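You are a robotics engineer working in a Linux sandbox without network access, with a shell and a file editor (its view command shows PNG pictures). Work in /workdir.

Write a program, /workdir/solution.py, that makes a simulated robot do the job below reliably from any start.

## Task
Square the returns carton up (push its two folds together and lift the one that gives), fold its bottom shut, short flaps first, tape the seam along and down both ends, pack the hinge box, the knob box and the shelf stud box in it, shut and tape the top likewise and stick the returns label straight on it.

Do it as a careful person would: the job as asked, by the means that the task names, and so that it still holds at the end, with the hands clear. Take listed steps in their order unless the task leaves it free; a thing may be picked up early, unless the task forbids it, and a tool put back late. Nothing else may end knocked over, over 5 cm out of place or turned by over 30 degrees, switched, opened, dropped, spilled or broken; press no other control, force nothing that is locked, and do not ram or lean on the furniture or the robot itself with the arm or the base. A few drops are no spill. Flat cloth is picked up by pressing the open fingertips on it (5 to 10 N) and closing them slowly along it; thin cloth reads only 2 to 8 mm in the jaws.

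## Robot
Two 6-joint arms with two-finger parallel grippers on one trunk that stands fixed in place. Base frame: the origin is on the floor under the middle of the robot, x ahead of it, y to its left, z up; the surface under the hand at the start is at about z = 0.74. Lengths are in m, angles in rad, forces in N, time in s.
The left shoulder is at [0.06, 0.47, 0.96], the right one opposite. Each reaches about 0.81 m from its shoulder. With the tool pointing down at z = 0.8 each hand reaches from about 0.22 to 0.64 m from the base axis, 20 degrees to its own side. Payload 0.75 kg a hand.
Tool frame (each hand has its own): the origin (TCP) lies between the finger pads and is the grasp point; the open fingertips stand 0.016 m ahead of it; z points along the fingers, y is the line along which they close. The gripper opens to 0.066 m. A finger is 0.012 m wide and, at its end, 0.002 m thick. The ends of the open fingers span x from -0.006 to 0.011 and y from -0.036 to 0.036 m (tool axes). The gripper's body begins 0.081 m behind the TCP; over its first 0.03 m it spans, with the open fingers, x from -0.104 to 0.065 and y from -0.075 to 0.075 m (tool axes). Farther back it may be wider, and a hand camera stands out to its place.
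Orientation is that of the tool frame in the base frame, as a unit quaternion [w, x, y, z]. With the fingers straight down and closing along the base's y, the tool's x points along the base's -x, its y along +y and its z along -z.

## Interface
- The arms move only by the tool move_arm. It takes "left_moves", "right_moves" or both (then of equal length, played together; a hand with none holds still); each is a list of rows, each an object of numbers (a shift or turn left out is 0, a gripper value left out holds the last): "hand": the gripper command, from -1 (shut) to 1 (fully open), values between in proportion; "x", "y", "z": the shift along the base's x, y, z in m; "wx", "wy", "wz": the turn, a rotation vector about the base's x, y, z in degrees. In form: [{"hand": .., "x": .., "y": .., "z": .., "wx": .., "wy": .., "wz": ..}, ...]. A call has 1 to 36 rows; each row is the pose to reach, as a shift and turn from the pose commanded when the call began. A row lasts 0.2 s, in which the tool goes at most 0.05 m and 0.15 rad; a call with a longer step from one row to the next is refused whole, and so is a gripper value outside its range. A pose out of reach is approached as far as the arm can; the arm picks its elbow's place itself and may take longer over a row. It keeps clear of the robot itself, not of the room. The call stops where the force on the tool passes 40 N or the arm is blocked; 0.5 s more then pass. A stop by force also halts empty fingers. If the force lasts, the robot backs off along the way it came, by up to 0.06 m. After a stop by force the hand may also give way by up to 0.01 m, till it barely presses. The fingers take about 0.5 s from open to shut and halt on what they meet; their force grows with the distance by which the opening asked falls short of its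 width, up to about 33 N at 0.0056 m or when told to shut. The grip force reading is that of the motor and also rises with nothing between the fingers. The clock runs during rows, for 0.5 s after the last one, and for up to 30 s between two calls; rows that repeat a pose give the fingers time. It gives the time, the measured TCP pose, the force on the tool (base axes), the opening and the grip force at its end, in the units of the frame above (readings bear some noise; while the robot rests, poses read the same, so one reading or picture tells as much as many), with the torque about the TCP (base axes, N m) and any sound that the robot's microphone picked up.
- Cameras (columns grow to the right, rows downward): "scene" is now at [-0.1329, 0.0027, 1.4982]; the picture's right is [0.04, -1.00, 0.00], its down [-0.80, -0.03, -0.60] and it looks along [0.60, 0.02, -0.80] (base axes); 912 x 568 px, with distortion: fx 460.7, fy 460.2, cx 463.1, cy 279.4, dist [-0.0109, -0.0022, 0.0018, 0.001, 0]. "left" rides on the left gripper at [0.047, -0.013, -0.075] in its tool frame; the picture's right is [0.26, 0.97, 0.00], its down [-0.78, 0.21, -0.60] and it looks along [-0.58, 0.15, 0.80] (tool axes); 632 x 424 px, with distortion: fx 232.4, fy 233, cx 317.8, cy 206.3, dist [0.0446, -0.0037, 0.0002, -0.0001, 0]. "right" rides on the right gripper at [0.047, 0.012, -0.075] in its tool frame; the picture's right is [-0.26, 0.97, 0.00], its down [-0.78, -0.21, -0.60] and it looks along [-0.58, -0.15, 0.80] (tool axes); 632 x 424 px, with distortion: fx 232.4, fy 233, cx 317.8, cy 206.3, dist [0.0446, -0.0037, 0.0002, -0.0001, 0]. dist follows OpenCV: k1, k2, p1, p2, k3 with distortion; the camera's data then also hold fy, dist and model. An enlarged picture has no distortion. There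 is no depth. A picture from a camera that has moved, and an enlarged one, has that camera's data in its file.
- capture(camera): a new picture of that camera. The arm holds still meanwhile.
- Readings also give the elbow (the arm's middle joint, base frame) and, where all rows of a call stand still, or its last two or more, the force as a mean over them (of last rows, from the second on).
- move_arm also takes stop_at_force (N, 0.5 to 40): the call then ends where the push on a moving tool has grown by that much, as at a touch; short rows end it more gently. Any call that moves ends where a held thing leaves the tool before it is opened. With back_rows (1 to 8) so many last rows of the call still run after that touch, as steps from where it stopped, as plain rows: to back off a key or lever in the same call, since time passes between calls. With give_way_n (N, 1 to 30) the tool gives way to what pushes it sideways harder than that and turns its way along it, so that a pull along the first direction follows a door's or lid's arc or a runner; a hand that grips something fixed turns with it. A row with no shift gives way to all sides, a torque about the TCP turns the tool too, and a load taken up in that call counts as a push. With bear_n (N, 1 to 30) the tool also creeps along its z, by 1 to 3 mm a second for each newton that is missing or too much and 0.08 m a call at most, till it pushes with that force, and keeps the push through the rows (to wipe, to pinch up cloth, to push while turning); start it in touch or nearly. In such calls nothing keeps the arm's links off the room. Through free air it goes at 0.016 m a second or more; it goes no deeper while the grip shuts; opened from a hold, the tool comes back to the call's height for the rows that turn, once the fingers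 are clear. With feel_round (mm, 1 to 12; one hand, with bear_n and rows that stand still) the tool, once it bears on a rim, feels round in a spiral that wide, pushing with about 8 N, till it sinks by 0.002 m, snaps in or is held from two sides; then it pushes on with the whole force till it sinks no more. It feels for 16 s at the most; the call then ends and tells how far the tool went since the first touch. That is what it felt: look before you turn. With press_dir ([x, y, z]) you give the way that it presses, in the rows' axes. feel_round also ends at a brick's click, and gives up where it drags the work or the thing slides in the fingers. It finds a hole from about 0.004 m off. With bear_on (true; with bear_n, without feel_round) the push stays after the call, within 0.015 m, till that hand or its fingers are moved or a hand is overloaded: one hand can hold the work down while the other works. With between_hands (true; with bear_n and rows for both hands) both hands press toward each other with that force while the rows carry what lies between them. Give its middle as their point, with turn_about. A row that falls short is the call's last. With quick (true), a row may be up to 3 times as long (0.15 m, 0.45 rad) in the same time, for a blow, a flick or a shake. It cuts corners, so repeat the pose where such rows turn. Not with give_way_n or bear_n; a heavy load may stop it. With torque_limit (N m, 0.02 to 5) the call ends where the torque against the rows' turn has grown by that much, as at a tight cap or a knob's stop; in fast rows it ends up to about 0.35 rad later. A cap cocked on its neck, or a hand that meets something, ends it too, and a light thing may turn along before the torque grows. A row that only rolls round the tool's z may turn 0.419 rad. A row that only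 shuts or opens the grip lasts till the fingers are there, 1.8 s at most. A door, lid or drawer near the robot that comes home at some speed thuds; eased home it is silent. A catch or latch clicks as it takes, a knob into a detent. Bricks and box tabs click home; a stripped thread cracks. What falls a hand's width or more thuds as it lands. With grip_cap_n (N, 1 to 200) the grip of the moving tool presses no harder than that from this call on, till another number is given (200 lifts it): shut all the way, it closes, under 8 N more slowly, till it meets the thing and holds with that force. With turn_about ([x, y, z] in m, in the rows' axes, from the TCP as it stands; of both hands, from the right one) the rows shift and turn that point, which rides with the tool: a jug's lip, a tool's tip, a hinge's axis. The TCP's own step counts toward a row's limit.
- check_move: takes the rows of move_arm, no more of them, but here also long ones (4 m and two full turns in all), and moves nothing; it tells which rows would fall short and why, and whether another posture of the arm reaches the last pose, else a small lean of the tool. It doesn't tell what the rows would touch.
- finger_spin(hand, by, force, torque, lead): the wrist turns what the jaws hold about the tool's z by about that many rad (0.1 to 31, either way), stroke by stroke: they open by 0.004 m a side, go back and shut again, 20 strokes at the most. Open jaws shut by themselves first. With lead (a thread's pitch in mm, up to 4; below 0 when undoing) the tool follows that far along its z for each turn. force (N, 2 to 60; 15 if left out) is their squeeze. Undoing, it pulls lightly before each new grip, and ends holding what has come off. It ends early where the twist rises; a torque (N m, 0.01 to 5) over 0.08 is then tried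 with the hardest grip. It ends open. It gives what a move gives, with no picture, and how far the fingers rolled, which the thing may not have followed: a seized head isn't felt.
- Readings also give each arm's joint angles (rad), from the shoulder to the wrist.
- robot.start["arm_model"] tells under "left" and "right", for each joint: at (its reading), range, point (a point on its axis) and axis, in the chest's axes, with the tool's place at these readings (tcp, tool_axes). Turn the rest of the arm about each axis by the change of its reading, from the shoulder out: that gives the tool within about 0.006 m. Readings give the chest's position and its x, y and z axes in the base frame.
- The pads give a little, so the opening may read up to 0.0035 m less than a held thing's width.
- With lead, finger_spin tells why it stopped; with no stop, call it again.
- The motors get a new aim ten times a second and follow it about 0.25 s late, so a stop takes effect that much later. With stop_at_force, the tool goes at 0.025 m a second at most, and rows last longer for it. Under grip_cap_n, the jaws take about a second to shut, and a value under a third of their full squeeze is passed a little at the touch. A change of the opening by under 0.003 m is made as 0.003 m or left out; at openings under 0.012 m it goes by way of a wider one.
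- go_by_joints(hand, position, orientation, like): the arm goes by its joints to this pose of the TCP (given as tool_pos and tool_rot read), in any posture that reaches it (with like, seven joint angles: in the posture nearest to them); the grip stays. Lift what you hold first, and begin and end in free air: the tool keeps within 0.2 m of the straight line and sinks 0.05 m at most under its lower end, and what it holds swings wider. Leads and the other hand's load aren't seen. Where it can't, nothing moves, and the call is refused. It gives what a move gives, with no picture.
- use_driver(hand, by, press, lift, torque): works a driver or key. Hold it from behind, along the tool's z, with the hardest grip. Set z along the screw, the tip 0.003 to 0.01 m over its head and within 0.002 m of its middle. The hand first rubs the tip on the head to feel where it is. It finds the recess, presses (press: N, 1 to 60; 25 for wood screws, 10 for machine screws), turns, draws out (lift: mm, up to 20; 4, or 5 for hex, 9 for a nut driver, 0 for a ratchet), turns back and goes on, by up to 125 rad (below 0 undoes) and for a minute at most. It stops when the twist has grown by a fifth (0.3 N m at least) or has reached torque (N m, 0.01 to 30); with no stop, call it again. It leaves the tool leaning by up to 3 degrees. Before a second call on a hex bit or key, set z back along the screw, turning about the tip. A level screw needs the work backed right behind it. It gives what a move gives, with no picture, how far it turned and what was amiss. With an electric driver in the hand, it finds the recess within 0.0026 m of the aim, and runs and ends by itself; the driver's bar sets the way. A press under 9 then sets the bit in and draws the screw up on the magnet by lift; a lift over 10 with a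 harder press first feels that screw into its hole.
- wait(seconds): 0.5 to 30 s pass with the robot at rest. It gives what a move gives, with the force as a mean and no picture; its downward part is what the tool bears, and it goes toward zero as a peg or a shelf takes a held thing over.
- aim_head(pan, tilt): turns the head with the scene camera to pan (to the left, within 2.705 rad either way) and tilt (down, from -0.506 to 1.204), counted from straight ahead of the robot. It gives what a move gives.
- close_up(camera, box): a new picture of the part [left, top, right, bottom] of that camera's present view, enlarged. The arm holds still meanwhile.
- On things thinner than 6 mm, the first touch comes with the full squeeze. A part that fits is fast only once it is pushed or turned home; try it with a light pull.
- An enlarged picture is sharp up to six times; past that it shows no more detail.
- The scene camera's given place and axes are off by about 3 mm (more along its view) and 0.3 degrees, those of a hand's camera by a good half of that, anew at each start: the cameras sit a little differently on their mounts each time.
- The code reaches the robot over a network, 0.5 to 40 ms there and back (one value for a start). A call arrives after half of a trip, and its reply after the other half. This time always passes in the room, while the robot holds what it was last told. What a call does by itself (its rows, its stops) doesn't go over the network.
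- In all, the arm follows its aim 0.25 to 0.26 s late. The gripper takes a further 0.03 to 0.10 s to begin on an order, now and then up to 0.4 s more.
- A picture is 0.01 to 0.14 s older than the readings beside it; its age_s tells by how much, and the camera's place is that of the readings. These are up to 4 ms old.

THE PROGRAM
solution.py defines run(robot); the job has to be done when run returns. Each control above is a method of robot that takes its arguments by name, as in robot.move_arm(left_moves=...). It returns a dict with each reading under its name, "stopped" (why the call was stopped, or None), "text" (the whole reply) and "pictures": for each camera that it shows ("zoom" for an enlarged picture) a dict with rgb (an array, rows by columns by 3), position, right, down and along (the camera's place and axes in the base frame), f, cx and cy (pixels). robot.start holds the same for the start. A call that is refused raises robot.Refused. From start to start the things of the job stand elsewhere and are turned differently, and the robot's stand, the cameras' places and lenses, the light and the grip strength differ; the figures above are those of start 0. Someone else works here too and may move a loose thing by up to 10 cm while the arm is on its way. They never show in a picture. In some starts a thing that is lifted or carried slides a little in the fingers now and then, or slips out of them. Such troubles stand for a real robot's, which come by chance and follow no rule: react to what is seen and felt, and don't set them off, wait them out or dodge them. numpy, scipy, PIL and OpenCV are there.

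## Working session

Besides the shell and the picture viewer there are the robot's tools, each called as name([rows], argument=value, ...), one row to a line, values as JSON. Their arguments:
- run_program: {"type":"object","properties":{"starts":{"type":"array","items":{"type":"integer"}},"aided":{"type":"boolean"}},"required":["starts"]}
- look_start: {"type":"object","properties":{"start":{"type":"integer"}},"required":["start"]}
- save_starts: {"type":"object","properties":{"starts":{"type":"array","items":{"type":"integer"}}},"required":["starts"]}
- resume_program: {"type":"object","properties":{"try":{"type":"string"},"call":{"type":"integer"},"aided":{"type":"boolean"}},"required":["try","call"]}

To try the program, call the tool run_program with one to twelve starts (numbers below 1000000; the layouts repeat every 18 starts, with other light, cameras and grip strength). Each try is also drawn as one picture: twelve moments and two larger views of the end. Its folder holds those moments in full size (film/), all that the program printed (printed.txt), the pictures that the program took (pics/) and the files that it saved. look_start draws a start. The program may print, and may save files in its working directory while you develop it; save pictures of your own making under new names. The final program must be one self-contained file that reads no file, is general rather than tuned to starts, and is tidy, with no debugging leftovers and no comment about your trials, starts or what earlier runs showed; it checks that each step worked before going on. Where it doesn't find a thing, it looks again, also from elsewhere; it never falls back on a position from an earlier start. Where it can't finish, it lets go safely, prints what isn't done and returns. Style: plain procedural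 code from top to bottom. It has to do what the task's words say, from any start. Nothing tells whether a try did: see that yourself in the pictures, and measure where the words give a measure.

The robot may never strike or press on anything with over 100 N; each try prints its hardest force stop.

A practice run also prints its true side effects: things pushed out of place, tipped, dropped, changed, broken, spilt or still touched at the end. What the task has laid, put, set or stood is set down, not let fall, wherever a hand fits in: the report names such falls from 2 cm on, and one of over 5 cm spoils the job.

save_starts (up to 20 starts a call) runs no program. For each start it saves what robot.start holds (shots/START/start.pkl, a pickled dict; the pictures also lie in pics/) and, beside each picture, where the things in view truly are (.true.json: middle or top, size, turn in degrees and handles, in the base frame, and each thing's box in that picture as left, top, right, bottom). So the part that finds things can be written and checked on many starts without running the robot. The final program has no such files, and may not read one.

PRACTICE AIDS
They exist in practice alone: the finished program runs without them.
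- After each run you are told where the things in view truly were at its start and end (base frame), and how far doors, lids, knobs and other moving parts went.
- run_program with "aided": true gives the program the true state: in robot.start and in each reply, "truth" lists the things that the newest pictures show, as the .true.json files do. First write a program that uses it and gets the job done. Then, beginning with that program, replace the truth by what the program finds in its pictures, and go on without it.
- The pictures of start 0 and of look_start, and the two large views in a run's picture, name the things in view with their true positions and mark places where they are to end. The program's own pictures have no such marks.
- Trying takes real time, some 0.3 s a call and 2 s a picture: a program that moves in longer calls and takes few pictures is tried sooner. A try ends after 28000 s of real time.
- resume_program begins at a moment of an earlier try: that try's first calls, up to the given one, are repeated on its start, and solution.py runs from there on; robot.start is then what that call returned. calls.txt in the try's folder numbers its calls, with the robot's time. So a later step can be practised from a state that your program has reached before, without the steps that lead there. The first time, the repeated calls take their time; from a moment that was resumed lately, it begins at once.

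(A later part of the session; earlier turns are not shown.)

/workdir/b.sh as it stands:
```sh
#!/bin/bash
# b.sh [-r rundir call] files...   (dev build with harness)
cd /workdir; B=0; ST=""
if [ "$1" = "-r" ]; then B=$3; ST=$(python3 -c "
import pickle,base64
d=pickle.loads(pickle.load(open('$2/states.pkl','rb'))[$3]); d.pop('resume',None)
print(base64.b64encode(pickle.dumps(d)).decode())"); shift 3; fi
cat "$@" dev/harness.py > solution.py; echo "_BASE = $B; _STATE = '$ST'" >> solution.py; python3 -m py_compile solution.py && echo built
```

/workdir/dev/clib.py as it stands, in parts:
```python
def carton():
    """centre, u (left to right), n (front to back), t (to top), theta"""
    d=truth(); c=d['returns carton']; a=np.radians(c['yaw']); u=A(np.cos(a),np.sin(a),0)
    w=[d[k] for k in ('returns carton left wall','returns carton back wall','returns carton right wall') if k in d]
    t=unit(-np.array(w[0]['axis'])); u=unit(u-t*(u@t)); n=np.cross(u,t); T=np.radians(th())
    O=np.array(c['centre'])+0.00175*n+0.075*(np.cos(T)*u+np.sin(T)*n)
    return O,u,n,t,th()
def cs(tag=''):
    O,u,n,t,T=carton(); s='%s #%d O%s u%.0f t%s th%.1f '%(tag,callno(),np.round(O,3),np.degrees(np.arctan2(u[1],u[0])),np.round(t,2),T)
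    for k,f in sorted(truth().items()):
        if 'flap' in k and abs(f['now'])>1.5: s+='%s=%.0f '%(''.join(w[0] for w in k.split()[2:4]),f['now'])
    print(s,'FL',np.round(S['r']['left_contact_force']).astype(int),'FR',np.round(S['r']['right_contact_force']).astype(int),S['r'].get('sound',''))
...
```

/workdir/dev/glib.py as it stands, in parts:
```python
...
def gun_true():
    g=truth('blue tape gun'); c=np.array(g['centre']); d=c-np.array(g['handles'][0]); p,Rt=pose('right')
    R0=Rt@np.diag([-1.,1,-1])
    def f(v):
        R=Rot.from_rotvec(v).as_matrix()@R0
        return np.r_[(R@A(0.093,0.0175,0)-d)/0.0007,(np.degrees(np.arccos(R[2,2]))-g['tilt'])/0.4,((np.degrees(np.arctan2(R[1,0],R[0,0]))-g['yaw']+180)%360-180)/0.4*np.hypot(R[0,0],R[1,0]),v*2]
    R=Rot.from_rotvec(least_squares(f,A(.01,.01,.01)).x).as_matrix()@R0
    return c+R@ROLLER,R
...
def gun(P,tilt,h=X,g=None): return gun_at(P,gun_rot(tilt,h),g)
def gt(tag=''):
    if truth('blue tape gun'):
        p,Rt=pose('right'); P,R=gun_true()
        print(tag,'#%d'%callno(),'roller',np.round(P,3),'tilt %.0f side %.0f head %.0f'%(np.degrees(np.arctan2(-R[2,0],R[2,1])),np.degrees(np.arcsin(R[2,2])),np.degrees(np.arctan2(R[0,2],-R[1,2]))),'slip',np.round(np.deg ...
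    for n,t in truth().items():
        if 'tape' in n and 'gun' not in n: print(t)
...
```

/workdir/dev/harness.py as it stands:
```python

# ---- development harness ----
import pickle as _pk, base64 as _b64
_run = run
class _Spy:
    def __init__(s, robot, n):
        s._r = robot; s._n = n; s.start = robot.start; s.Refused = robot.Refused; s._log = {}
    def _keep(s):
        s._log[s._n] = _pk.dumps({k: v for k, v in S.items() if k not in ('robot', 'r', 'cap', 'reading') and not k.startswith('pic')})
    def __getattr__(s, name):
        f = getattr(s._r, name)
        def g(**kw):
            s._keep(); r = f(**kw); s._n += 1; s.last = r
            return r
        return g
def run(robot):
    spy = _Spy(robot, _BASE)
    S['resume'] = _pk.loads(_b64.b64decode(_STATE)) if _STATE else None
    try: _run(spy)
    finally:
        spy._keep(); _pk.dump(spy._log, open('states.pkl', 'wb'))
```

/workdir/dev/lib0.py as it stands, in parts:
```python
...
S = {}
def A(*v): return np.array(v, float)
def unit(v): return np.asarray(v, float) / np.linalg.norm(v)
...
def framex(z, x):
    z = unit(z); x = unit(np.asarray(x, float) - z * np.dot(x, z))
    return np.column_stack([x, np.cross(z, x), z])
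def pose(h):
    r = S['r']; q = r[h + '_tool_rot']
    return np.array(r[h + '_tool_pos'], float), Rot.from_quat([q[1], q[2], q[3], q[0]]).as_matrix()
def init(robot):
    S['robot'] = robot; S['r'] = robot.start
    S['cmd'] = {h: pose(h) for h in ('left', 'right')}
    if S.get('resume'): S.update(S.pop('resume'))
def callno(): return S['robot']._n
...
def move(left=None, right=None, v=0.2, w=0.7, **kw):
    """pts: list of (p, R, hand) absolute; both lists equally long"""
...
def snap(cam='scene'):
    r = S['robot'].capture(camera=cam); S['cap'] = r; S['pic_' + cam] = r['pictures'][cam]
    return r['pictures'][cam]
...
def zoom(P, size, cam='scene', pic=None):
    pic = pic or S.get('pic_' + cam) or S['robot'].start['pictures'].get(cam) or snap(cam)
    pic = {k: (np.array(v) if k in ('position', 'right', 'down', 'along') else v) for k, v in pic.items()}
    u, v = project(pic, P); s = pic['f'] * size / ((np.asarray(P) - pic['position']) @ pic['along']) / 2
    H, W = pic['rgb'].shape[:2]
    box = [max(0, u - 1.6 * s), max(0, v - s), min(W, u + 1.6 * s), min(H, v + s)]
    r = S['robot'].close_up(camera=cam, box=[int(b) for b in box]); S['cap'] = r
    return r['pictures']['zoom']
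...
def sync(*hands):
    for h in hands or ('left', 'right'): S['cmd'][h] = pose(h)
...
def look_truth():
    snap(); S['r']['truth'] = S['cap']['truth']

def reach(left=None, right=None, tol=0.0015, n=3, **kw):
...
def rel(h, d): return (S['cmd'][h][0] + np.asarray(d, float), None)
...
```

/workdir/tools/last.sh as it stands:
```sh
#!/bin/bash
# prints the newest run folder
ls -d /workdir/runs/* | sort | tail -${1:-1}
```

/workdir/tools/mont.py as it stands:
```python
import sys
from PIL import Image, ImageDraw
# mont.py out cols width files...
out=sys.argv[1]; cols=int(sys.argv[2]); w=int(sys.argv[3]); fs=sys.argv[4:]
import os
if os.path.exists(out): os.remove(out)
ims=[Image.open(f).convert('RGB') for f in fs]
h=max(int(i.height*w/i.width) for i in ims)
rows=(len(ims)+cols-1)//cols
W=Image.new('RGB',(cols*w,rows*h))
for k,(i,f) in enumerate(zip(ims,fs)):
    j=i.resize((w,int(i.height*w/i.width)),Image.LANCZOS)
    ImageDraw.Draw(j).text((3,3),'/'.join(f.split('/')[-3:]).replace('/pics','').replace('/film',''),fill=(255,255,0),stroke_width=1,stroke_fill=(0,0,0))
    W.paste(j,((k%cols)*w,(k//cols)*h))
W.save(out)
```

View /workdir/m.png

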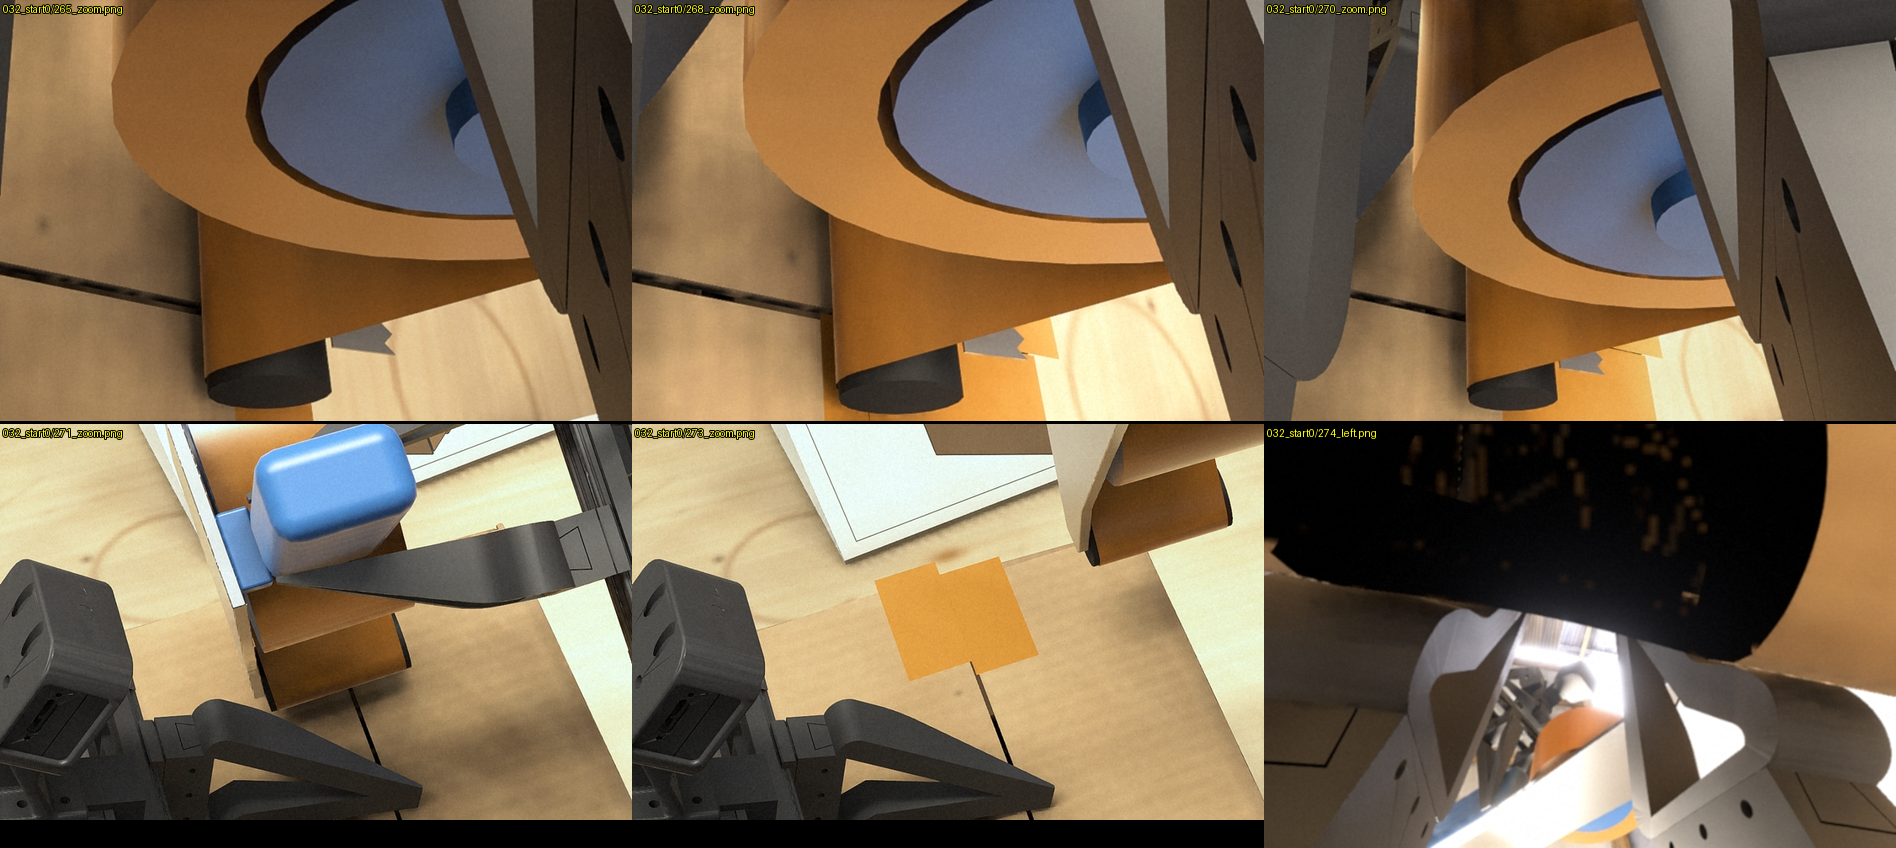

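```bash
cd /workdir
cat > dev/e20.py <<'E'
def run(robot):
    init(robot); look_truth()
    O,u,n,t,T=carton(); top=O[2]+0.054; C=A(O[0],O[1],top)
    move(left=rel('left',n*0.065+u*0.03+Z*0.003),v=0.05); cs('off')
    move(left=rel('left',-Z*0.006),v=0.05); cs('off')
    O,u,n,t,T=carton(); C=A(O[0],O[1],top); near=C-u*0.1145
    for s in (0.0,-0.05,-0.10):
        move(right=gun(C+u*s+Z*0.011-n*0.008,42,u),v=0.05); gt('top'); cs()
    for a in (0,45,90):
        a=np.radians(a); move(right=gun(near+(-u*np.sin(a)+Z*np.cos(a))*0.004+Z*0.006-n*0.008,38,u),v=0.04); gt('edge'); cs()
    for s in (0.025,0.05):
        move(right=gun(near+u*0.0-Z*s+Z*0.006-n*0.008,38,u),v=0.04); gt('down'); cs()
    zoom(near,0.2)
    move(right=gun(near+u*0.002-Z*0.044-n*0.008,60,u),v=0.04,w=0.3); gt('cut'); cs(); print(S['r']['text'][-300:])
    move(right=[rel('right',-u*0.03),rel('right',-u*0.03-Y*0.2+Z*0.05)])
    move(left=rel('left',Z*0.05+Y*0.05)); cs('free'); zoom(C-Z*0.03,0.25)
    R=framex(A(0,-0.6,-0.8),X)
    move(left=[(A(0.45,0.12,1.02),R),(A(0.56,0.0,0.9),R,1)]); snap('left')
E
./b.sh -r runs/032_start0 220 dev/lib0.py dev/clib.py dev/glib.py dev/e20.py
```

```text
built
```

resume_program(try="runs/032_start0", call=220, aided=true)

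```text
start 0: the program ran to its end; ended at 360 s after 18 calls; force stops 0; side effects: rt gun is still touched; picture: runs/033_start0/film.png
truly, at the start (base frame, m): returns carton middle [0.375, -0.132, 0.742], turned -90.0 degrees; hinge box middle [0.338, 0.208, 0.759], turned -56.0 degrees; returns carton inside top [0.331, -0.133, 0.818], turned -90.0 degrees; knob box middle [0.325, 0.058, 0.759], turned 24.0 degrees; shelf stud box middle [0.531, 0.038, 0.754], turned 117.0 degrees; returns label middle [0.523, 0.204, 0.815], turned -117.0 degrees; returns carton left wall middle [0.375, -0.097, 0.748], turned to 2.0 degrees (shut 90.0, open 0.0); returns carton left bottom flap middle [0.29, -0.098, 0.748], turned to 0.0 degrees (shut 90.0, open 0.0); returns carton front bottom flap middle [0.287, -0.133, 0.742], turned to 0.0 degrees (shut 90.0, open 0.0); label feeder middle [0.546, 0.193, 0.777], turned -117.0 degrees; returns carton left top flap middle [0.46, -0.097, 0.748], turned to 0.0 degrees (shut 90.0, open 0.0); returns carton front top flap middle [0.464, -0.132, 0.742], turned to 0.0 degrees (shut 90.0, open 0.0); returns carton back wall middle [0.376, -0.282, 0.751], turned to 178.0 degrees (shut 90.0, open 0.0); returns carton back bottom flap middle [0.288, -0.283, 0.751], turned to 0.0 degrees (shut 90.0, open 0.0); returns carton back top flap middle [0.465, -0.282, 0.751], turned to 0.0 degrees (shut 90.0, open 0.0)
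truly, at the end (base frame, m): returns carton middle [0.356, -0.041, 0.866], turned -12.0 degrees; hinge box middle [0.301, 0.423, 0.759], turned 0.0 degrees; returns carton inside top [0.372, 0.034, 0.911], turned -12.0 degrees; knob box middle [0.292, 0.335, 0.759], turned 0.0 degrees; shelf stud box middle [0.531, 0.038, 0.754], turned 117.0 degrees; returns label middle [0.523, 0.204, 0.815], turned -117.0 degrees; returns carton right wall middle [0.484, 0.011, 0.866], turned to 87.6 degrees (shut 90.0, open 0.0); blue tape gun middle [0.196, -0.189, 1.079], turned -15.0 degrees; returns carton right bottom flap middle [0.447, 0.02, 0.913], turned to 90.0 degrees (shut 90.0, open 0.0); returns carton right top flap middle [0.484, 0.01, 0.781], turned to 0.1 degrees (shut 90.0, open 0.0); returns carton back bottom flap middle [0.386, 0.071, 0.917], turned to 89.6 degrees (shut 90.0, open 0.0); returns carton back wall middle [0.393, 0.108, 0.866], turned to 92.4 degrees (shut 90.0, open 0.0); returns carton front bottom flap middle [0.364, -0.003, 0.917], turned to 90.3 degrees (shut 90.0, open 0.0); label feeder middle [0.546, 0.193, 0.777], turned -117.0 degrees; returns carton front top flap middle [0.356, -0.042, 0.778], turned to -1.2 degrees (shut 90.0, open 0.0); returns carton left bottom flap middle [0.302, 0.048, 0.913], turned to 90.1 degrees (shut 90.0, open 0.0)
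truly, parts that move: returns carton left wall turns from 90 (shut) to 0 (open) degrees: 2 at the start, 2 to 87.6 on the way, 87.6 at the end; returns carton left bottom flap turns from 90 (shut) to 0 (open) degrees: 0 at the start, 0 to 90.2 on the way, 90.1 at the end; returns carton front bottom flap turns from 90 (shut) to 0 (open) degrees: 0 at the start, 0 to 90.3 on the way, 90.3 at the end; returns carton left top flap turns from 90 (shut) to 0 (open) degrees: 0 at the start, 0 to 0.4 on the way, 0 at the end; returns carton front top flap turns from 90 (shut) to 0 (open) degrees: 0 at the start, -2.4 to 2.2 on the way, -1.2 at the end; returns carton back wall turns from 90 (shut) to 0 (open) degrees: 178 at the start, 92.4 to 178 on the way, 92.4 at the end; returns carton back bottom flap turns from 90 (shut) to 0 (open) degrees: 0 at the start, 0 to 89.6 on the way, 89.6 at the end; returns carton back top flap turns from 90 (shut) to 0 (open) degrees: 0 at the start, 0 to 18.7 on the way, 8.5 at the end
3  8] FR [ 6  2 -5] 
top #225 roller [ 0.322 -0.008  0.93 ] tilt 42 side 2 head -10 slip [-0. -5.  0.] F [4.8, 3.2, -4.9] 0.0218 
 #225 O[0.368 0.014 0.864] u-4 t[-0.   -0.03 -1.  ] th87.6 bb=90 bt=19 fb=90 lb=90 rb=90  FL [-3 -2  9] FR [ 5  3 -5] 
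top #226 roller [ 0.265 -0.004  0.929] tilt 43 side 2 head -10 slip [-1. -4.  1.] F [0.9, 4.4, -5.5] 0.0218 
 #226 O[0.368 0.014 0.864] u-4 t[-0.   -0.03 -1.  ] th87.6 bb=90 bt=19 fb=90 lb=90 rb=90  FL [-3 -2  8] FR [ 1  4 -6] 
edge #227 roller [ 0.251 -0.005  0.932] tilt 39 side 2 head -10 slip [-1. -5.  1.] F [0.3, 2.8, -3.4] 0.0218 
 #227 O[0.368 0.014 0.864] u-4 t[-0.   -0.03 -1.  ] th87.6 bb=90 bt=19 fb=90 lb=90 rb=90  FL [-2 -3 10] FR [ 0  3 -3] 
edge #228 roller [ 0.249 -0.005  0.933] tilt 39 side 2 head -10 slip [-0. -5.  1.] F [0.4, 0.7, -3.0] 0.0218 
 #228 O[0.368 0.014 0.864] u-4 t[-0.   -0.03 -1.  ] th87.6 bb=90 bt=19 fb=90 lb=90 rb=90  FL [-2 -3  9] FR [ 0  1 -3] 
edge #229 roller [ 0.246 -0.003  0.932] tilt 40 side 1 head -10 slip [-1. -5.  1.] F [0.7, 0.8, -2.0] 0.0218 
 #229 O[0.368 0.014 0.864] u-4 t[-0.   -0.03 -1.  ] th87.6 bb=90 bt=19 fb=90 lb=90 rb=90  FL [-2 -3 10] FR [ 1  1 -2] 
down #230 roller [ 0.242 -0.     0.909] tilt 40 side 1 head -9 slip [-1. -5.  1.] F [0.2, 0.5, -1.5] 0.0218 
 #230 O[0.373 0.017 0.864] u-4 t[-0.   -0.03 -1.  ] th87.6 bb=90 bt=19 fb=90 lb=90 rb=90  FL [-2 -1  7] FR [ 0  0 -2] 
down #231 roller [ 0.243 -0.     0.884] tilt 40 side 1 head -9 slip [-1. -5.  1.] F [0.6, 0.6, -1.1] 0.0218 
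 #231 O[0.373 0.017 0.864] u-4 t[-0.   -0.03 -1.  ] th87.6 bb=90 bt=19 fb=90 lb=90 rb=90  FL [-2 -1  8] FR [ 1  1 -1] 
cut #233 roller [ 0.238 -0.005  0.868] tilt 62 side 5 head -7 slip [ 1. -4.  2.] F [-2.4, 0.1, -5.7] 0.0218 
 #233 O[0.373 0.017 0.864] u-4 t[-0.   -0.03 -1.  ] th87.6 bb=90 bt=19 fb=90 lb=90 rb=90  FL [-2 -2  8] FR [-2  0 -6] 
ngles: [1.218, 0.108, 0.0, 2.239, 2.789, 0.798, -0.267]
right_elbow: [0.0921, -0.3841, 1.252]
right joints allow a turn about the tool's z of: [3.316, -2.793]
chest position: [-0.0, 0.0001, 0.9602]
chest axes: [[1.0, 0.0, 0.0002], [0.0, 1.0, 0.0], [-0.0002, 0.0, 1.0]]
head pan, tilt: [-0.398, 0.902]
free #235 O[0.375 0.033 0.866] u-12 t[-0. -0. -1.] th87.6 bb=90 bt=8 fb=90 lb=90 rb=90  FL [ 2 -2 -1] FR [ 1  2 -3] 
LIMIT left [0.56 0.   0.9 ] [ 0.61  1.18  0.    0.27  0.53  1.33 -2.56] 0.618
TEXT ['left hand out of reach, approached as far as the arm can: row 18 (row 18: joint 2 at its end (1 is at the shoulder); short by 0.026 m and 0.0 rad)']
```

```bash
cd /workdir; d=$(tools/last.sh); head -18 $d/printed.txt | cut -c1-150; python3 tools/mont.py m.png 3 632 $(ls $d/pics/*.png | grep -v scene| tail -3)
```

```text
off #222 O[0.368 0.013 0.864] u-4 t[-0.   -0.03 -1.  ] th87.6 bb=90 bt=19 fb=90 ft=-2 lb=90 rb=90  FL [ 0 -5  6] FR [2 2 0] 
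off #223 O[0.368 0.014 0.864] u-4 t[-0.   -0.03 -1.  ] th87.6 bb=90 bt=19 fb=90 ft=-2 lb=90 rb=90  FL [-2 -5  8] FR [ 3  2 -1] 
top #224 roller [0.383 0.008 0.93 ] tilt 42 side -3 head -5 slip [ 0.  4. -0.] F [6.0, 1.9, -4.9] 0.0218 
 #224 O[0.368 0.014 0.865] u-4 t[-0.   -0.03 -1.  ] th87.6 bb=90 bt=19 fb=90 lb=90 rb=90  FL [-3 -3  8] FR [ 6  2 -5] 
top #225 roller [ 0.322 -0.008  0.93 ] tilt 42 side 2 head -10 slip [-0. -5.  0.] F [4.8, 3.2, -4.9] 0.0218 
 #225 O[0.368 0.014 0.864] u-4 t[-0.   -0.03 -1.  ] th87.6 bb=90 bt=19 fb=90 lb=90 rb=90  FL [-3 -2  9] FR [ 5  3 -5] 
top #226 roller [ 0.265 -0.004  0.929] tilt 43 side 2 head -10 slip [-1. -4.  1.] F [0.9, 4.4, -5.5] 0.0218 
 #226 O[0.368 0.014 0.864] u-4 t[-0.   -0.03 -1.  ] th87.6 bb=90 bt=19 fb=90 lb=90 rb=90  FL [-3 -2  8] FR [ 1  4 -6] 
edge #227 roller [ 0.251 -0.005  0.932] tilt 39 side 2 head -10 slip [-1. -5.  1.] F [0.3, 2.8, -3.4] 0.0218 
 #227 O[0.368 0.014 0.864] u-4 t[-0.   -0.03 -1.  ] th87.6 bb=90 bt=19 fb=90 lb=90 rb=90  FL [-2 -3 10] FR [ 0  3 -3] 
edge #228 roller [ 0.249 -0.005  0.933] tilt 39 side 2 head -10 slip [-0. -5.  1.] F [0.4, 0.7, -3.0] 0.0218 
 #228 O[0.368 0.014 0.864] u-4 t[-0.   -0.03 -1.  ] th87.6 bb=90 bt=19 fb=90 lb=90 rb=90  FL [-2 -3  9] FR [ 0  1 -3] 
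edge #229 roller [ 0.246 -0.003  0.932] tilt 40 side 1 head -10 slip [-1. -5.  1.] F [0.7, 0.8, -2.0] 0.0218 
 #229 O[0.368 0.014 0.864] u-4 t[-0.   -0.03 -1.  ] th87.6 bb=90 bt=19 fb=90 lb=90 rb=90  FL [-2 -3 10] FR [ 1  1 -2] 
down #230 roller [ 0.242 -0.     0.909] tilt 40 side 1 head -9 slip [-1. -5.  1.] F [0.2, 0.5, -1.5] 0.0218 
 #230 O[0.373 0.017 0.864] u-4 t[-0.   -0.03 -1.  ] th87.6 bb=90 bt=19 fb=90 lb=90 rb=90  FL [-2 -1  7] FR [ 0  0 -2] 
down #231 roller [ 0.243 -0.     0.884] tilt 40 side 1 head -9 slip [-1. -5.  1.] F [0.6, 0.6, -1.1] 0.0218 
 #231 O[0.373 0.017 0.864] u-4 t[-0.   -0.03 -1.  ] th87.6 bb=90 bt=19 fb=90 lb=90 rb=90  FL [-2 -1  8] FR [ 1  1 -1] 
```

View /workdir/m.png

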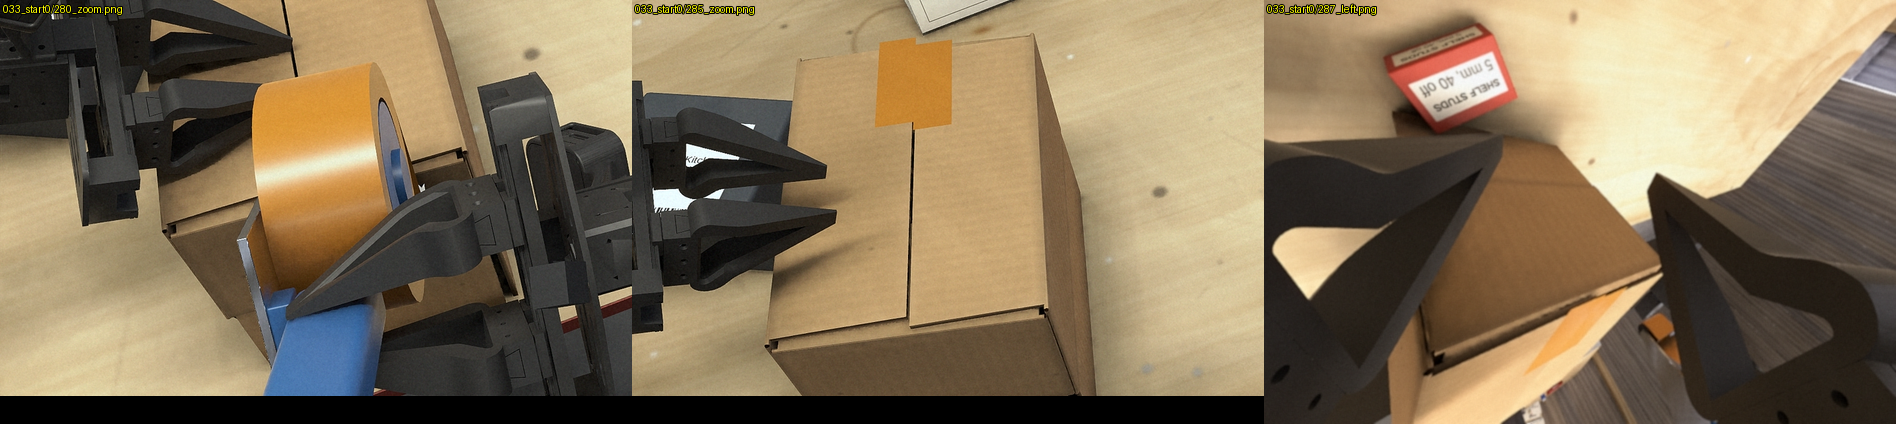

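```bash
cd /workdir
cat > dev/e21.py <<'E'
def press(d,n,go=None,v=0.03,hold=0,R=None):
    p0=pose('right')[0]; c=S['cmd']['right']
    pts=[(None,None)]*hold+([(c[0]+go,R)] if go is not None else [])
    r=move(right=pts,v=v,w=0.3,bear_n=n,press_dir=[float(x) for x in d]); sync('right')
    print([l for l in r['text'].split('\n') if not re.match(r'(left|right)[_ ]|t:|chest|head',l)][:3])
import re
def run(robot):
    init(robot); look_truth()
    O,u,n,t,T=carton(); top=O[2]+0.054; C=A(O[0],O[1],top); far=C+u*0.1145
    move(left=rel('left',-Z*0.01))
    move(right=[gun(C+u*0.08+Z*0.05,50,u),gun(far+u*0.04+Z*0.03,80,u)]); reach(right=gun(far+u*0.022-Z*0.055,88,u)); gt('pre'); cs()
    press(-u,6,hold=10); gt('in'); cs()
    press(-u,6,Z*0.05); gt('up'); cs()
    robot.close_up(camera='right',box=[230,320,420,424])
    press(unit(-u-Z),6,(Z-u)*0.015,R=gun(C,65,u)[1]); gt('edge'); cs()
E
./b.sh -r runs/032_start0 220 dev/lib0.py dev/clib.py dev/glib.py dev/e21.py
```

```text
built
```

resume_program(try="runs/032_start0", call=220, aided=true)

```text
start 0: the program ran to its end; ended at 350 s after 11 calls; force stops 0; side effects: rt carton back bottom is still touched; rt carton front bottom is still touched; rt gun is still touched; picture: runs/034_start0/film.png
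truly, at the start (base frame, m): returns carton middle [0.375, -0.132, 0.742], turned -90.0 degrees; hinge box middle [0.338, 0.208, 0.759], turned -56.0 degrees; returns carton inside top [0.331, -0.133, 0.818], turned -90.0 degrees; knob box middle [0.325, 0.058, 0.759], turned 24.0 degrees; shelf stud box middle [0.531, 0.038, 0.754], turned 117.0 degrees; returns label middle [0.523, 0.204, 0.815], turned -117.0 degrees; returns carton left wall middle [0.375, -0.097, 0.748], turned to 2.0 degrees (shut 90.0, open 0.0); returns carton left bottom flap middle [0.29, -0.098, 0.748], turned to 0.0 degrees (shut 90.0, open 0.0); returns carton front bottom flap middle [0.287, -0.133, 0.742], turned to 0.0 degrees (shut 90.0, open 0.0); label feeder middle [0.546, 0.193, 0.777], turned -117.0 degrees; returns carton left top flap middle [0.46, -0.097, 0.748], turned to 0.0 degrees (shut 90.0, open 0.0); returns carton front top flap middle [0.464, -0.132, 0.742], turned to 0.0 degrees (shut 90.0, open 0.0); returns carton back wall middle [0.376, -0.282, 0.751], turned to 178.0 degrees (shut 90.0, open 0.0); returns carton back bottom flap middle [0.288, -0.283, 0.751], turned to 0.0 degrees (shut 90.0, open 0.0); returns carton back top flap middle [0.465, -0.282, 0.751], turned to 0.0 degrees (shut 90.0, open 0.0)
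truly, at the end (base frame, m): returns carton middle [0.358, -0.109, 0.866], turned 2.0 degrees; hinge box middle [0.301, 0.423, 0.759], turned 0.0 degrees; returns carton inside top [0.356, -0.033, 0.911], turned 2.0 degrees; knob box middle [0.292, 0.335, 0.759], turned 0.0 degrees; shelf stud box middle [0.531, 0.038, 0.754], turned 117.0 degrees; returns label middle [0.523, 0.204, 0.815], turned -117.0 degrees; returns carton left bottom flap middle [0.285, -0.036, 0.913], turned to 90.2 degrees (shut 90.0, open 0.0); returns carton back bottom flap middle [0.361, 0.006, 0.918], turned to 89.2 degrees (shut 90.0, open 0.0); returns carton front bottom flap middle [0.357, -0.071, 0.917], turned to 90.3 degrees (shut 90.0, open 0.0); blue tape gun middle [0.486, -0.029, 1.075], turned 6.0 degrees; returns carton left wall middle [0.247, -0.036, 0.866], turned to 87.6 degrees (shut 90.0, open 0.0); returns carton back wall middle [0.36, 0.044, 0.866], turned to 92.4 degrees (shut 90.0, open 0.0); returns carton right bottom flap middle [0.433, -0.029, 0.913], turned to 90.1 degrees (shut 90.0, open 0.0); returns carton right wall middle [0.471, -0.029, 0.866], turned to 87.6 degrees (shut 90.0, open 0.0); returns carton left top flap middle [0.248, -0.036, 0.782], turned to 0.4 degrees (shut 90.0, open 0.0); returns carton back top flap middle [0.36, 0.045, 0.778], turned to -1.0 degrees (shut 90.0, open 0.0)
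truly, parts that move: returns carton left wall turns from 90 (shut) to 0 (open) degrees: 2 at the start, 2 to 87.6 on the way, 87.6 at the end; returns carton left bottom flap turns from 90 (shut) to 0 (open) degrees: 0 at the start, 0 to 90.2 on the way, 90.2 at the end; returns carton front bottom flap turns from 90 (shut) to 0 (open) degrees: 0 at the start, 0 to 90.3 on the way, 90.3 at the end; returns carton left top flap turns from 90 (shut) to 0 (open) degrees: 0 at the start, 0 to 0.4 on the way, 0.4 at the end; returns carton front top flap turns from 90 (shut) to 0 (open) degrees: 0 at the start, 0 to 3.3 on the way, 3.3 at the end; returns carton back wall turns from 90 (shut) to 0 (open) degrees: 178 at the start, 92.4 to 178 on the way, 92.4 at the end; returns carton back bottom flap turns from 90 (shut) to 0 (open) degrees: 0 at the start, 0 to 89.2 on the way, 89.2 at the end; returns carton back top flap turns from 90 (shut) to 0 (open) degrees: 0 at the start, -1 to 0.2 on the way, -1 at the end
pre #227 roller [ 0.496 -0.027  0.861] tilt 88 side -0 head 3 slip [ 5. -0.  1.] F [0.5, 1.2, -6.5] 0.0218 
 #227 O[ 0.358 -0.032  0.866] u2 t[-0. -0. -1.] th87.6 bb=89 fb=90 ft=3 lb=90 rb=90  FL [ 0  1 12] FR [ 0  1 -6] 
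[]
in #228 roller [ 0.484 -0.032  0.87 ] tilt 85 side -1 head -1 slip [ 2.  0. -0.] F [8.3, 3.3, -5.9] 0.0218 
 #228 O[ 0.358 -0.032  0.866] u2 t[-0. -0. -1.] th87.6 bb=89 fb=90 ft=3 lb=90 rb=90  FL [ 0  0 12] FR [ 8  3 -6] 
[]
up #229 roller [ 0.479 -0.034  0.922] tilt 83 side -1 head 1 slip [ 4.  0. -2.] F [5.4, 1.3, -3.4] 0.0222 
 #229 O[ 0.358 -0.032  0.866] u2 t[-0. -0. -1.] th87.6 bb=89 fb=90 ft=3 lb=90 rb=90  FL [ 1  0 13] FR [ 5  1 -3] 
[]
edge #231 roller [ 0.496 -0.024  0.925] tilt 66 side -2 head 1 slip [1. 1. 0.] F [5.3, 3.5, -4.3] 0.0218 
 #231 O[ 0.358 -0.032  0.866] u2 t[-0. -0. -1.] th87.6 bb=89 fb=90 lb=90 rb=90  FL [ 1  1 12] FR [ 5  4 -4]
```

```bash
cd /workdir; d=$(tools/last.sh); python3 tools/mont.py m.png 2 700 $(ls $d/pics/*.png | tail -1)
```

```text
(no output)
```

View /workdir/m.png

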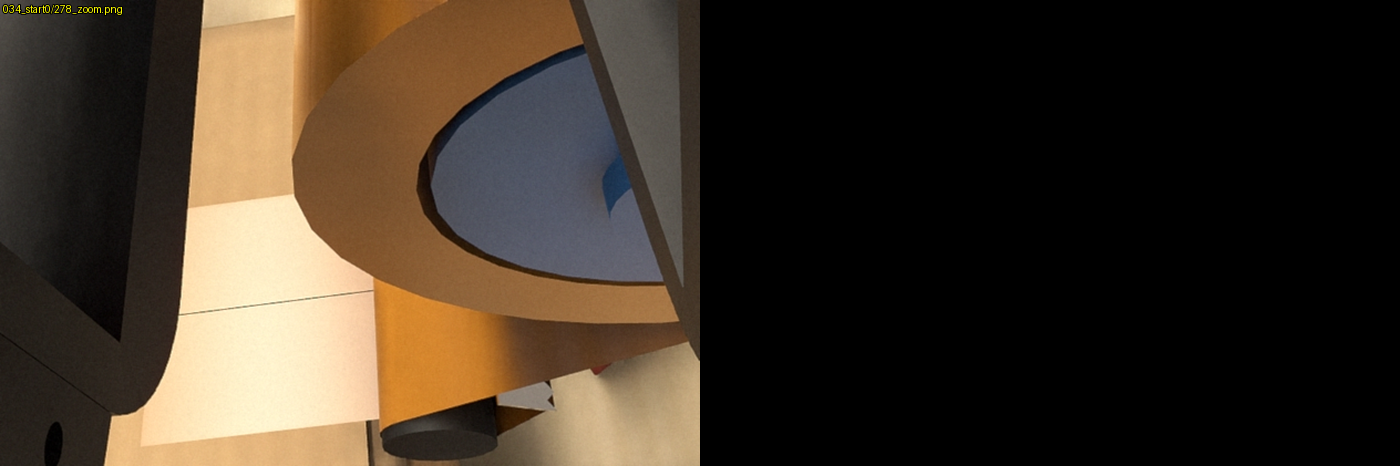

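```bash
cd /workdir; cat > dev/e22.py <<'E'
def run(robot):
    init(robot); look_truth()
    O,u,n,t,T=carton(); top=O[2]+0.054; C=A(O[0],O[1],top); far=C+u*0.1145
    move(right=gun(far+u*0.02+Z*0.04,60,u))
    move(left=rel('left',Z*0.035)); move(left=rel('left',n*0.065+u*0.05)); move(left=rel('left',-Z*0.03),v=0.05); cs('left')
    reach(right=gun(C+u*0.04-n*0.035+Z*0.03,42,u)); gt('pre')
    move(right=gun(C+u*0.04-n*0.035+Z*0.0,42,u),v=0.04); gt('dn')
    for k in range(1,8):
        move(right=gun(C+u*(0.04-0.02*k)-n*(0.035-0.005*k)+Z*0.0,42,u),v=0.05)
        P,R=gun_true(); O=carton()[0]; print('u %.3f n %.3f z %.3f'%((P-O)@u,(P-O)@n,P[2]),S['r']['right_contact_force'])
    move(right=[rel('right',Z*0.04),rel('right',Z*0.06-Y*0.2)]); move(left=rel('left',Z*0.06+Y*0.05)); cs('free'); zoom(C,0.22)
    R=framex(A(0,-0.75,-0.66),X)
    move(left=[(A(0.45,0.12,1.02),R),(A(0.54,0.06,0.9),R,1)]); snap('left')
E
./b.sh -r runs/034_start0 231 dev/lib0.py dev/clib.py dev/glib.py dev/e22.py
```

```text
built
```

resume_program(try="runs/034_start0", call=231, aided=true)

```text
start 0: the program ran to its end; ended at 373 s after 22 calls; force stops 0; side effects: rt gun is still touched; picture: runs/035_start0/film.png
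truly, at the start (base frame, m): returns carton middle [0.375, -0.132, 0.742], turned -90.0 degrees; hinge box middle [0.338, 0.208, 0.759], turned -56.0 degrees; returns carton inside top [0.331, -0.133, 0.818], turned -90.0 degrees; knob box middle [0.325, 0.058, 0.759], turned 24.0 degrees; shelf stud box middle [0.531, 0.038, 0.754], turned 117.0 degrees; returns label middle [0.523, 0.204, 0.815], turned -117.0 degrees; returns carton left wall middle [0.375, -0.097, 0.748], turned to 2.0 degrees (shut 90.0, open 0.0); returns carton left bottom flap middle [0.29, -0.098, 0.748], turned to 0.0 degrees (shut 90.0, open 0.0); returns carton front bottom flap middle [0.287, -0.133, 0.742], turned to 0.0 degrees (shut 90.0, open 0.0); label feeder middle [0.546, 0.193, 0.777], turned -117.0 degrees; returns carton left top flap middle [0.46, -0.097, 0.748], turned to 0.0 degrees (shut 90.0, open 0.0); returns carton front top flap middle [0.464, -0.132, 0.742], turned to 0.0 degrees (shut 90.0, open 0.0); returns carton back wall middle [0.376, -0.282, 0.751], turned to 178.0 degrees (shut 90.0, open 0.0); returns carton back bottom flap middle [0.288, -0.283, 0.751], turned to 0.0 degrees (shut 90.0, open 0.0); returns carton back top flap middle [0.465, -0.282, 0.751], turned to 0.0 degrees (shut 90.0, open 0.0)
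truly, at the end (base frame, m): returns carton middle [0.357, -0.106, 0.866], turned 1.0 degrees; hinge box middle [0.301, 0.423, 0.759], turned 0.0 degrees; returns carton inside top [0.356, -0.029, 0.911], turned 1.0 degrees; knob box middle [0.292, 0.335, 0.759], turned 0.0 degrees; shelf stud box middle [0.531, 0.038, 0.754], turned 117.0 degrees; returns label middle [0.523, 0.204, 0.815], turned -117.0 degrees; blue tape gun middle [0.181, -0.239, 1.142], turned 7.0 degrees; returns carton right wall middle [0.471, -0.027, 0.866], turned to 87.6 degrees (shut 90.0, open 0.0); returns carton right bottom flap middle [0.433, -0.026, 0.913], turned to 89.9 degrees (shut 90.0, open 0.0); returns carton right top flap middle [0.471, -0.027, 0.782], turned to 0.0 degrees (shut 90.0, open 0.0); label feeder middle [0.546, 0.193, 0.777], turned -117.0 degrees; returns carton back wall middle [0.361, 0.048, 0.866], turned to 92.4 degrees (shut 90.0, open 0.0); returns carton back bottom flap middle [0.361, 0.01, 0.918], turned to 89.2 degrees (shut 90.0, open 0.0); returns carton back top flap middle [0.361, 0.048, 0.778], turned to 0.1 degrees (shut 90.0, open 0.0); returns carton front bottom flap middle [0.357, -0.067, 0.917], turned to 90.2 degrees (shut 90.0, open 0.0); returns carton left bottom flap middle [0.285, -0.031, 0.913], turned to 89.9 degrees (shut 90.0, open 0.0)
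truly, parts that move: returns carton left wall turns from 90 (shut) to 0 (open) degrees: 2 at the start, 2 to 87.6 on the way, 87.6 at the end; returns carton left bottom flap turns from 90 (shut) to 0 (open) degrees: 0 at the start, 0 to 90.2 on the way, 89.9 at the end; returns carton front bottom flap turns from 90 (shut) to 0 (open) degrees: 0 at the start, 0 to 90.3 on the way, 90.2 at the end; returns carton left top flap turns from 90 (shut) to 0 (open) degrees: 0 at the start, 0 to 0.4 on the way, 0.4 at the end; returns carton front top flap turns from 90 (shut) to 0 (open) degrees: 0 at the start, 0 to 3.3 on the way, 1.1 at the end; returns carton back wall turns from 90 (shut) to 0 (open) degrees: 178 at the start, 92.4 to 178 on the way, 92.4 at the end; returns carton back bottom flap turns from 90 (shut) to 0 (open) degrees: 0 at the start, 0 to 89.2 on the way, 89.2 at the end; returns carton back top flap turns from 90 (shut) to 0 (open) degrees: 0 at the start, -1 to 0.2 on the way, 0.1 at the end
left #236 O[ 0.359 -0.029  0.866] u1 t[-0. -0. -1.] th87.6 bb=89 fb=90 lb=90 rb=90  FL [-2 -1 12] FR [ 6  3 -4] 
pre #240 roller [ 0.396 -0.057  0.953] tilt 42 side -4 head 2 slip [2. 2. 1.] F [0.6, -1.2, -4.2] 0.0218 
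dn #241 roller [ 0.394 -0.054  0.955] tilt 40 side -5 head 4 slip [1. 2. 0.] F [-0.1, 0.8, -2.8] 0.0218 
u 0.017 n -0.023 z 0.944 [3.8, 2.2, -5.4]
u -0.003 n -0.018 z 0.944 [4.1, 2.6, -5.3]
u -0.024 n -0.013 z 0.945 [3.4, 2.8, -4.9]
u -0.044 n -0.007 z 0.948 [3.1, 3.4, -4.7]
u -0.064 n -0.002 z 0.949 [2.1, 2.4, -4.9]
u -0.084 n 0.002 z 0.949 [2.9, 3.6, -5.1]
u -0.103 n 0.007 z 0.949 [2.6, 2.8, -5.0]
free #250 O[ 0.359 -0.029  0.866] u1 t[-0. -0. -1.] th87.6 bb=89 fb=90 lb=90 rb=90  FL [ 2 -2 -1] FR [ 1  2 -3]
```

```bash
cd /workdir; d=$(tools/last.sh); python3 tools/mont.py m.png 2 800 $(ls $d/pics/*.png | tail -2)
```

```text
(no output)
```

View /workdir/m.png

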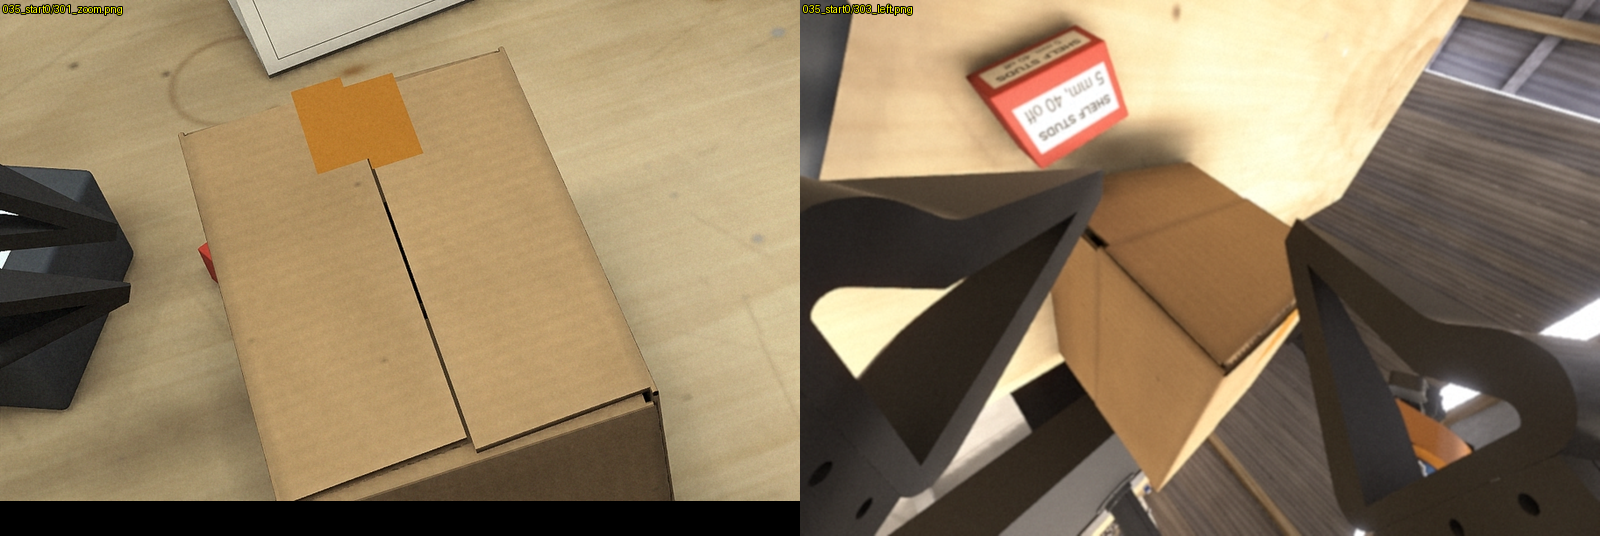

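```bash
cd /workdir
cat > dev/e23.py <<'E'
def rp(tag=''):
    P,R=gun_true(); O,u,n,t,T=carton(); p=pose('right')[0]
    print(tag,'#%d u %.3f n %.3f z %.3f tilt %.0f'%(callno(),(P-O)@u,(P-O)@n,P[2],np.degrees(np.arctan2(-R[2,0],R[2,1]))),S['r']['right_contact_force'],np.round((p-S['cmd']['right'][0])*1000),np.round(O,3),S['r'].get('sound',''))
def run(robot):
    init(robot); look_truth()
    move(left=rel('left',Z*0.03)); O,u,n,t,T=carton(); move(left=rel('left',n*0.062+u*0.05)); move(left=rel('left',-Z*0.036),v=0.05); cs('left')
    O,u,n,t,T=carton(); top=O[2]+0.054; C=A(O[0],O[1],top); near=C-u*0.1145; off=-n*0.008
    for s in (0.04,0.0,-0.05,-0.10,-0.118):
        move(right=gun(C+u*s+Z*0.003+off,40,u),v=0.05); rp('top')
    for a,b in ((0.012,0.0),(0.012,0.008),(0.0,0.014),(-0.006,0.03),(-0.006,0.055)):
        move(right=gun(near-u*a-Z*b+off,36,u),v=0.04); rp('down')
    move(right=[rel('right',-u*0.035),rel('right',-u*0.035-Y*0.2+Z*0.08)])
    zoom(C-Z*0.03,0.22)
E
./b.sh -r runs/032_start0 220 dev/lib0.py dev/clib.py dev/glib.py dev/e23.py
```

```text
built
```

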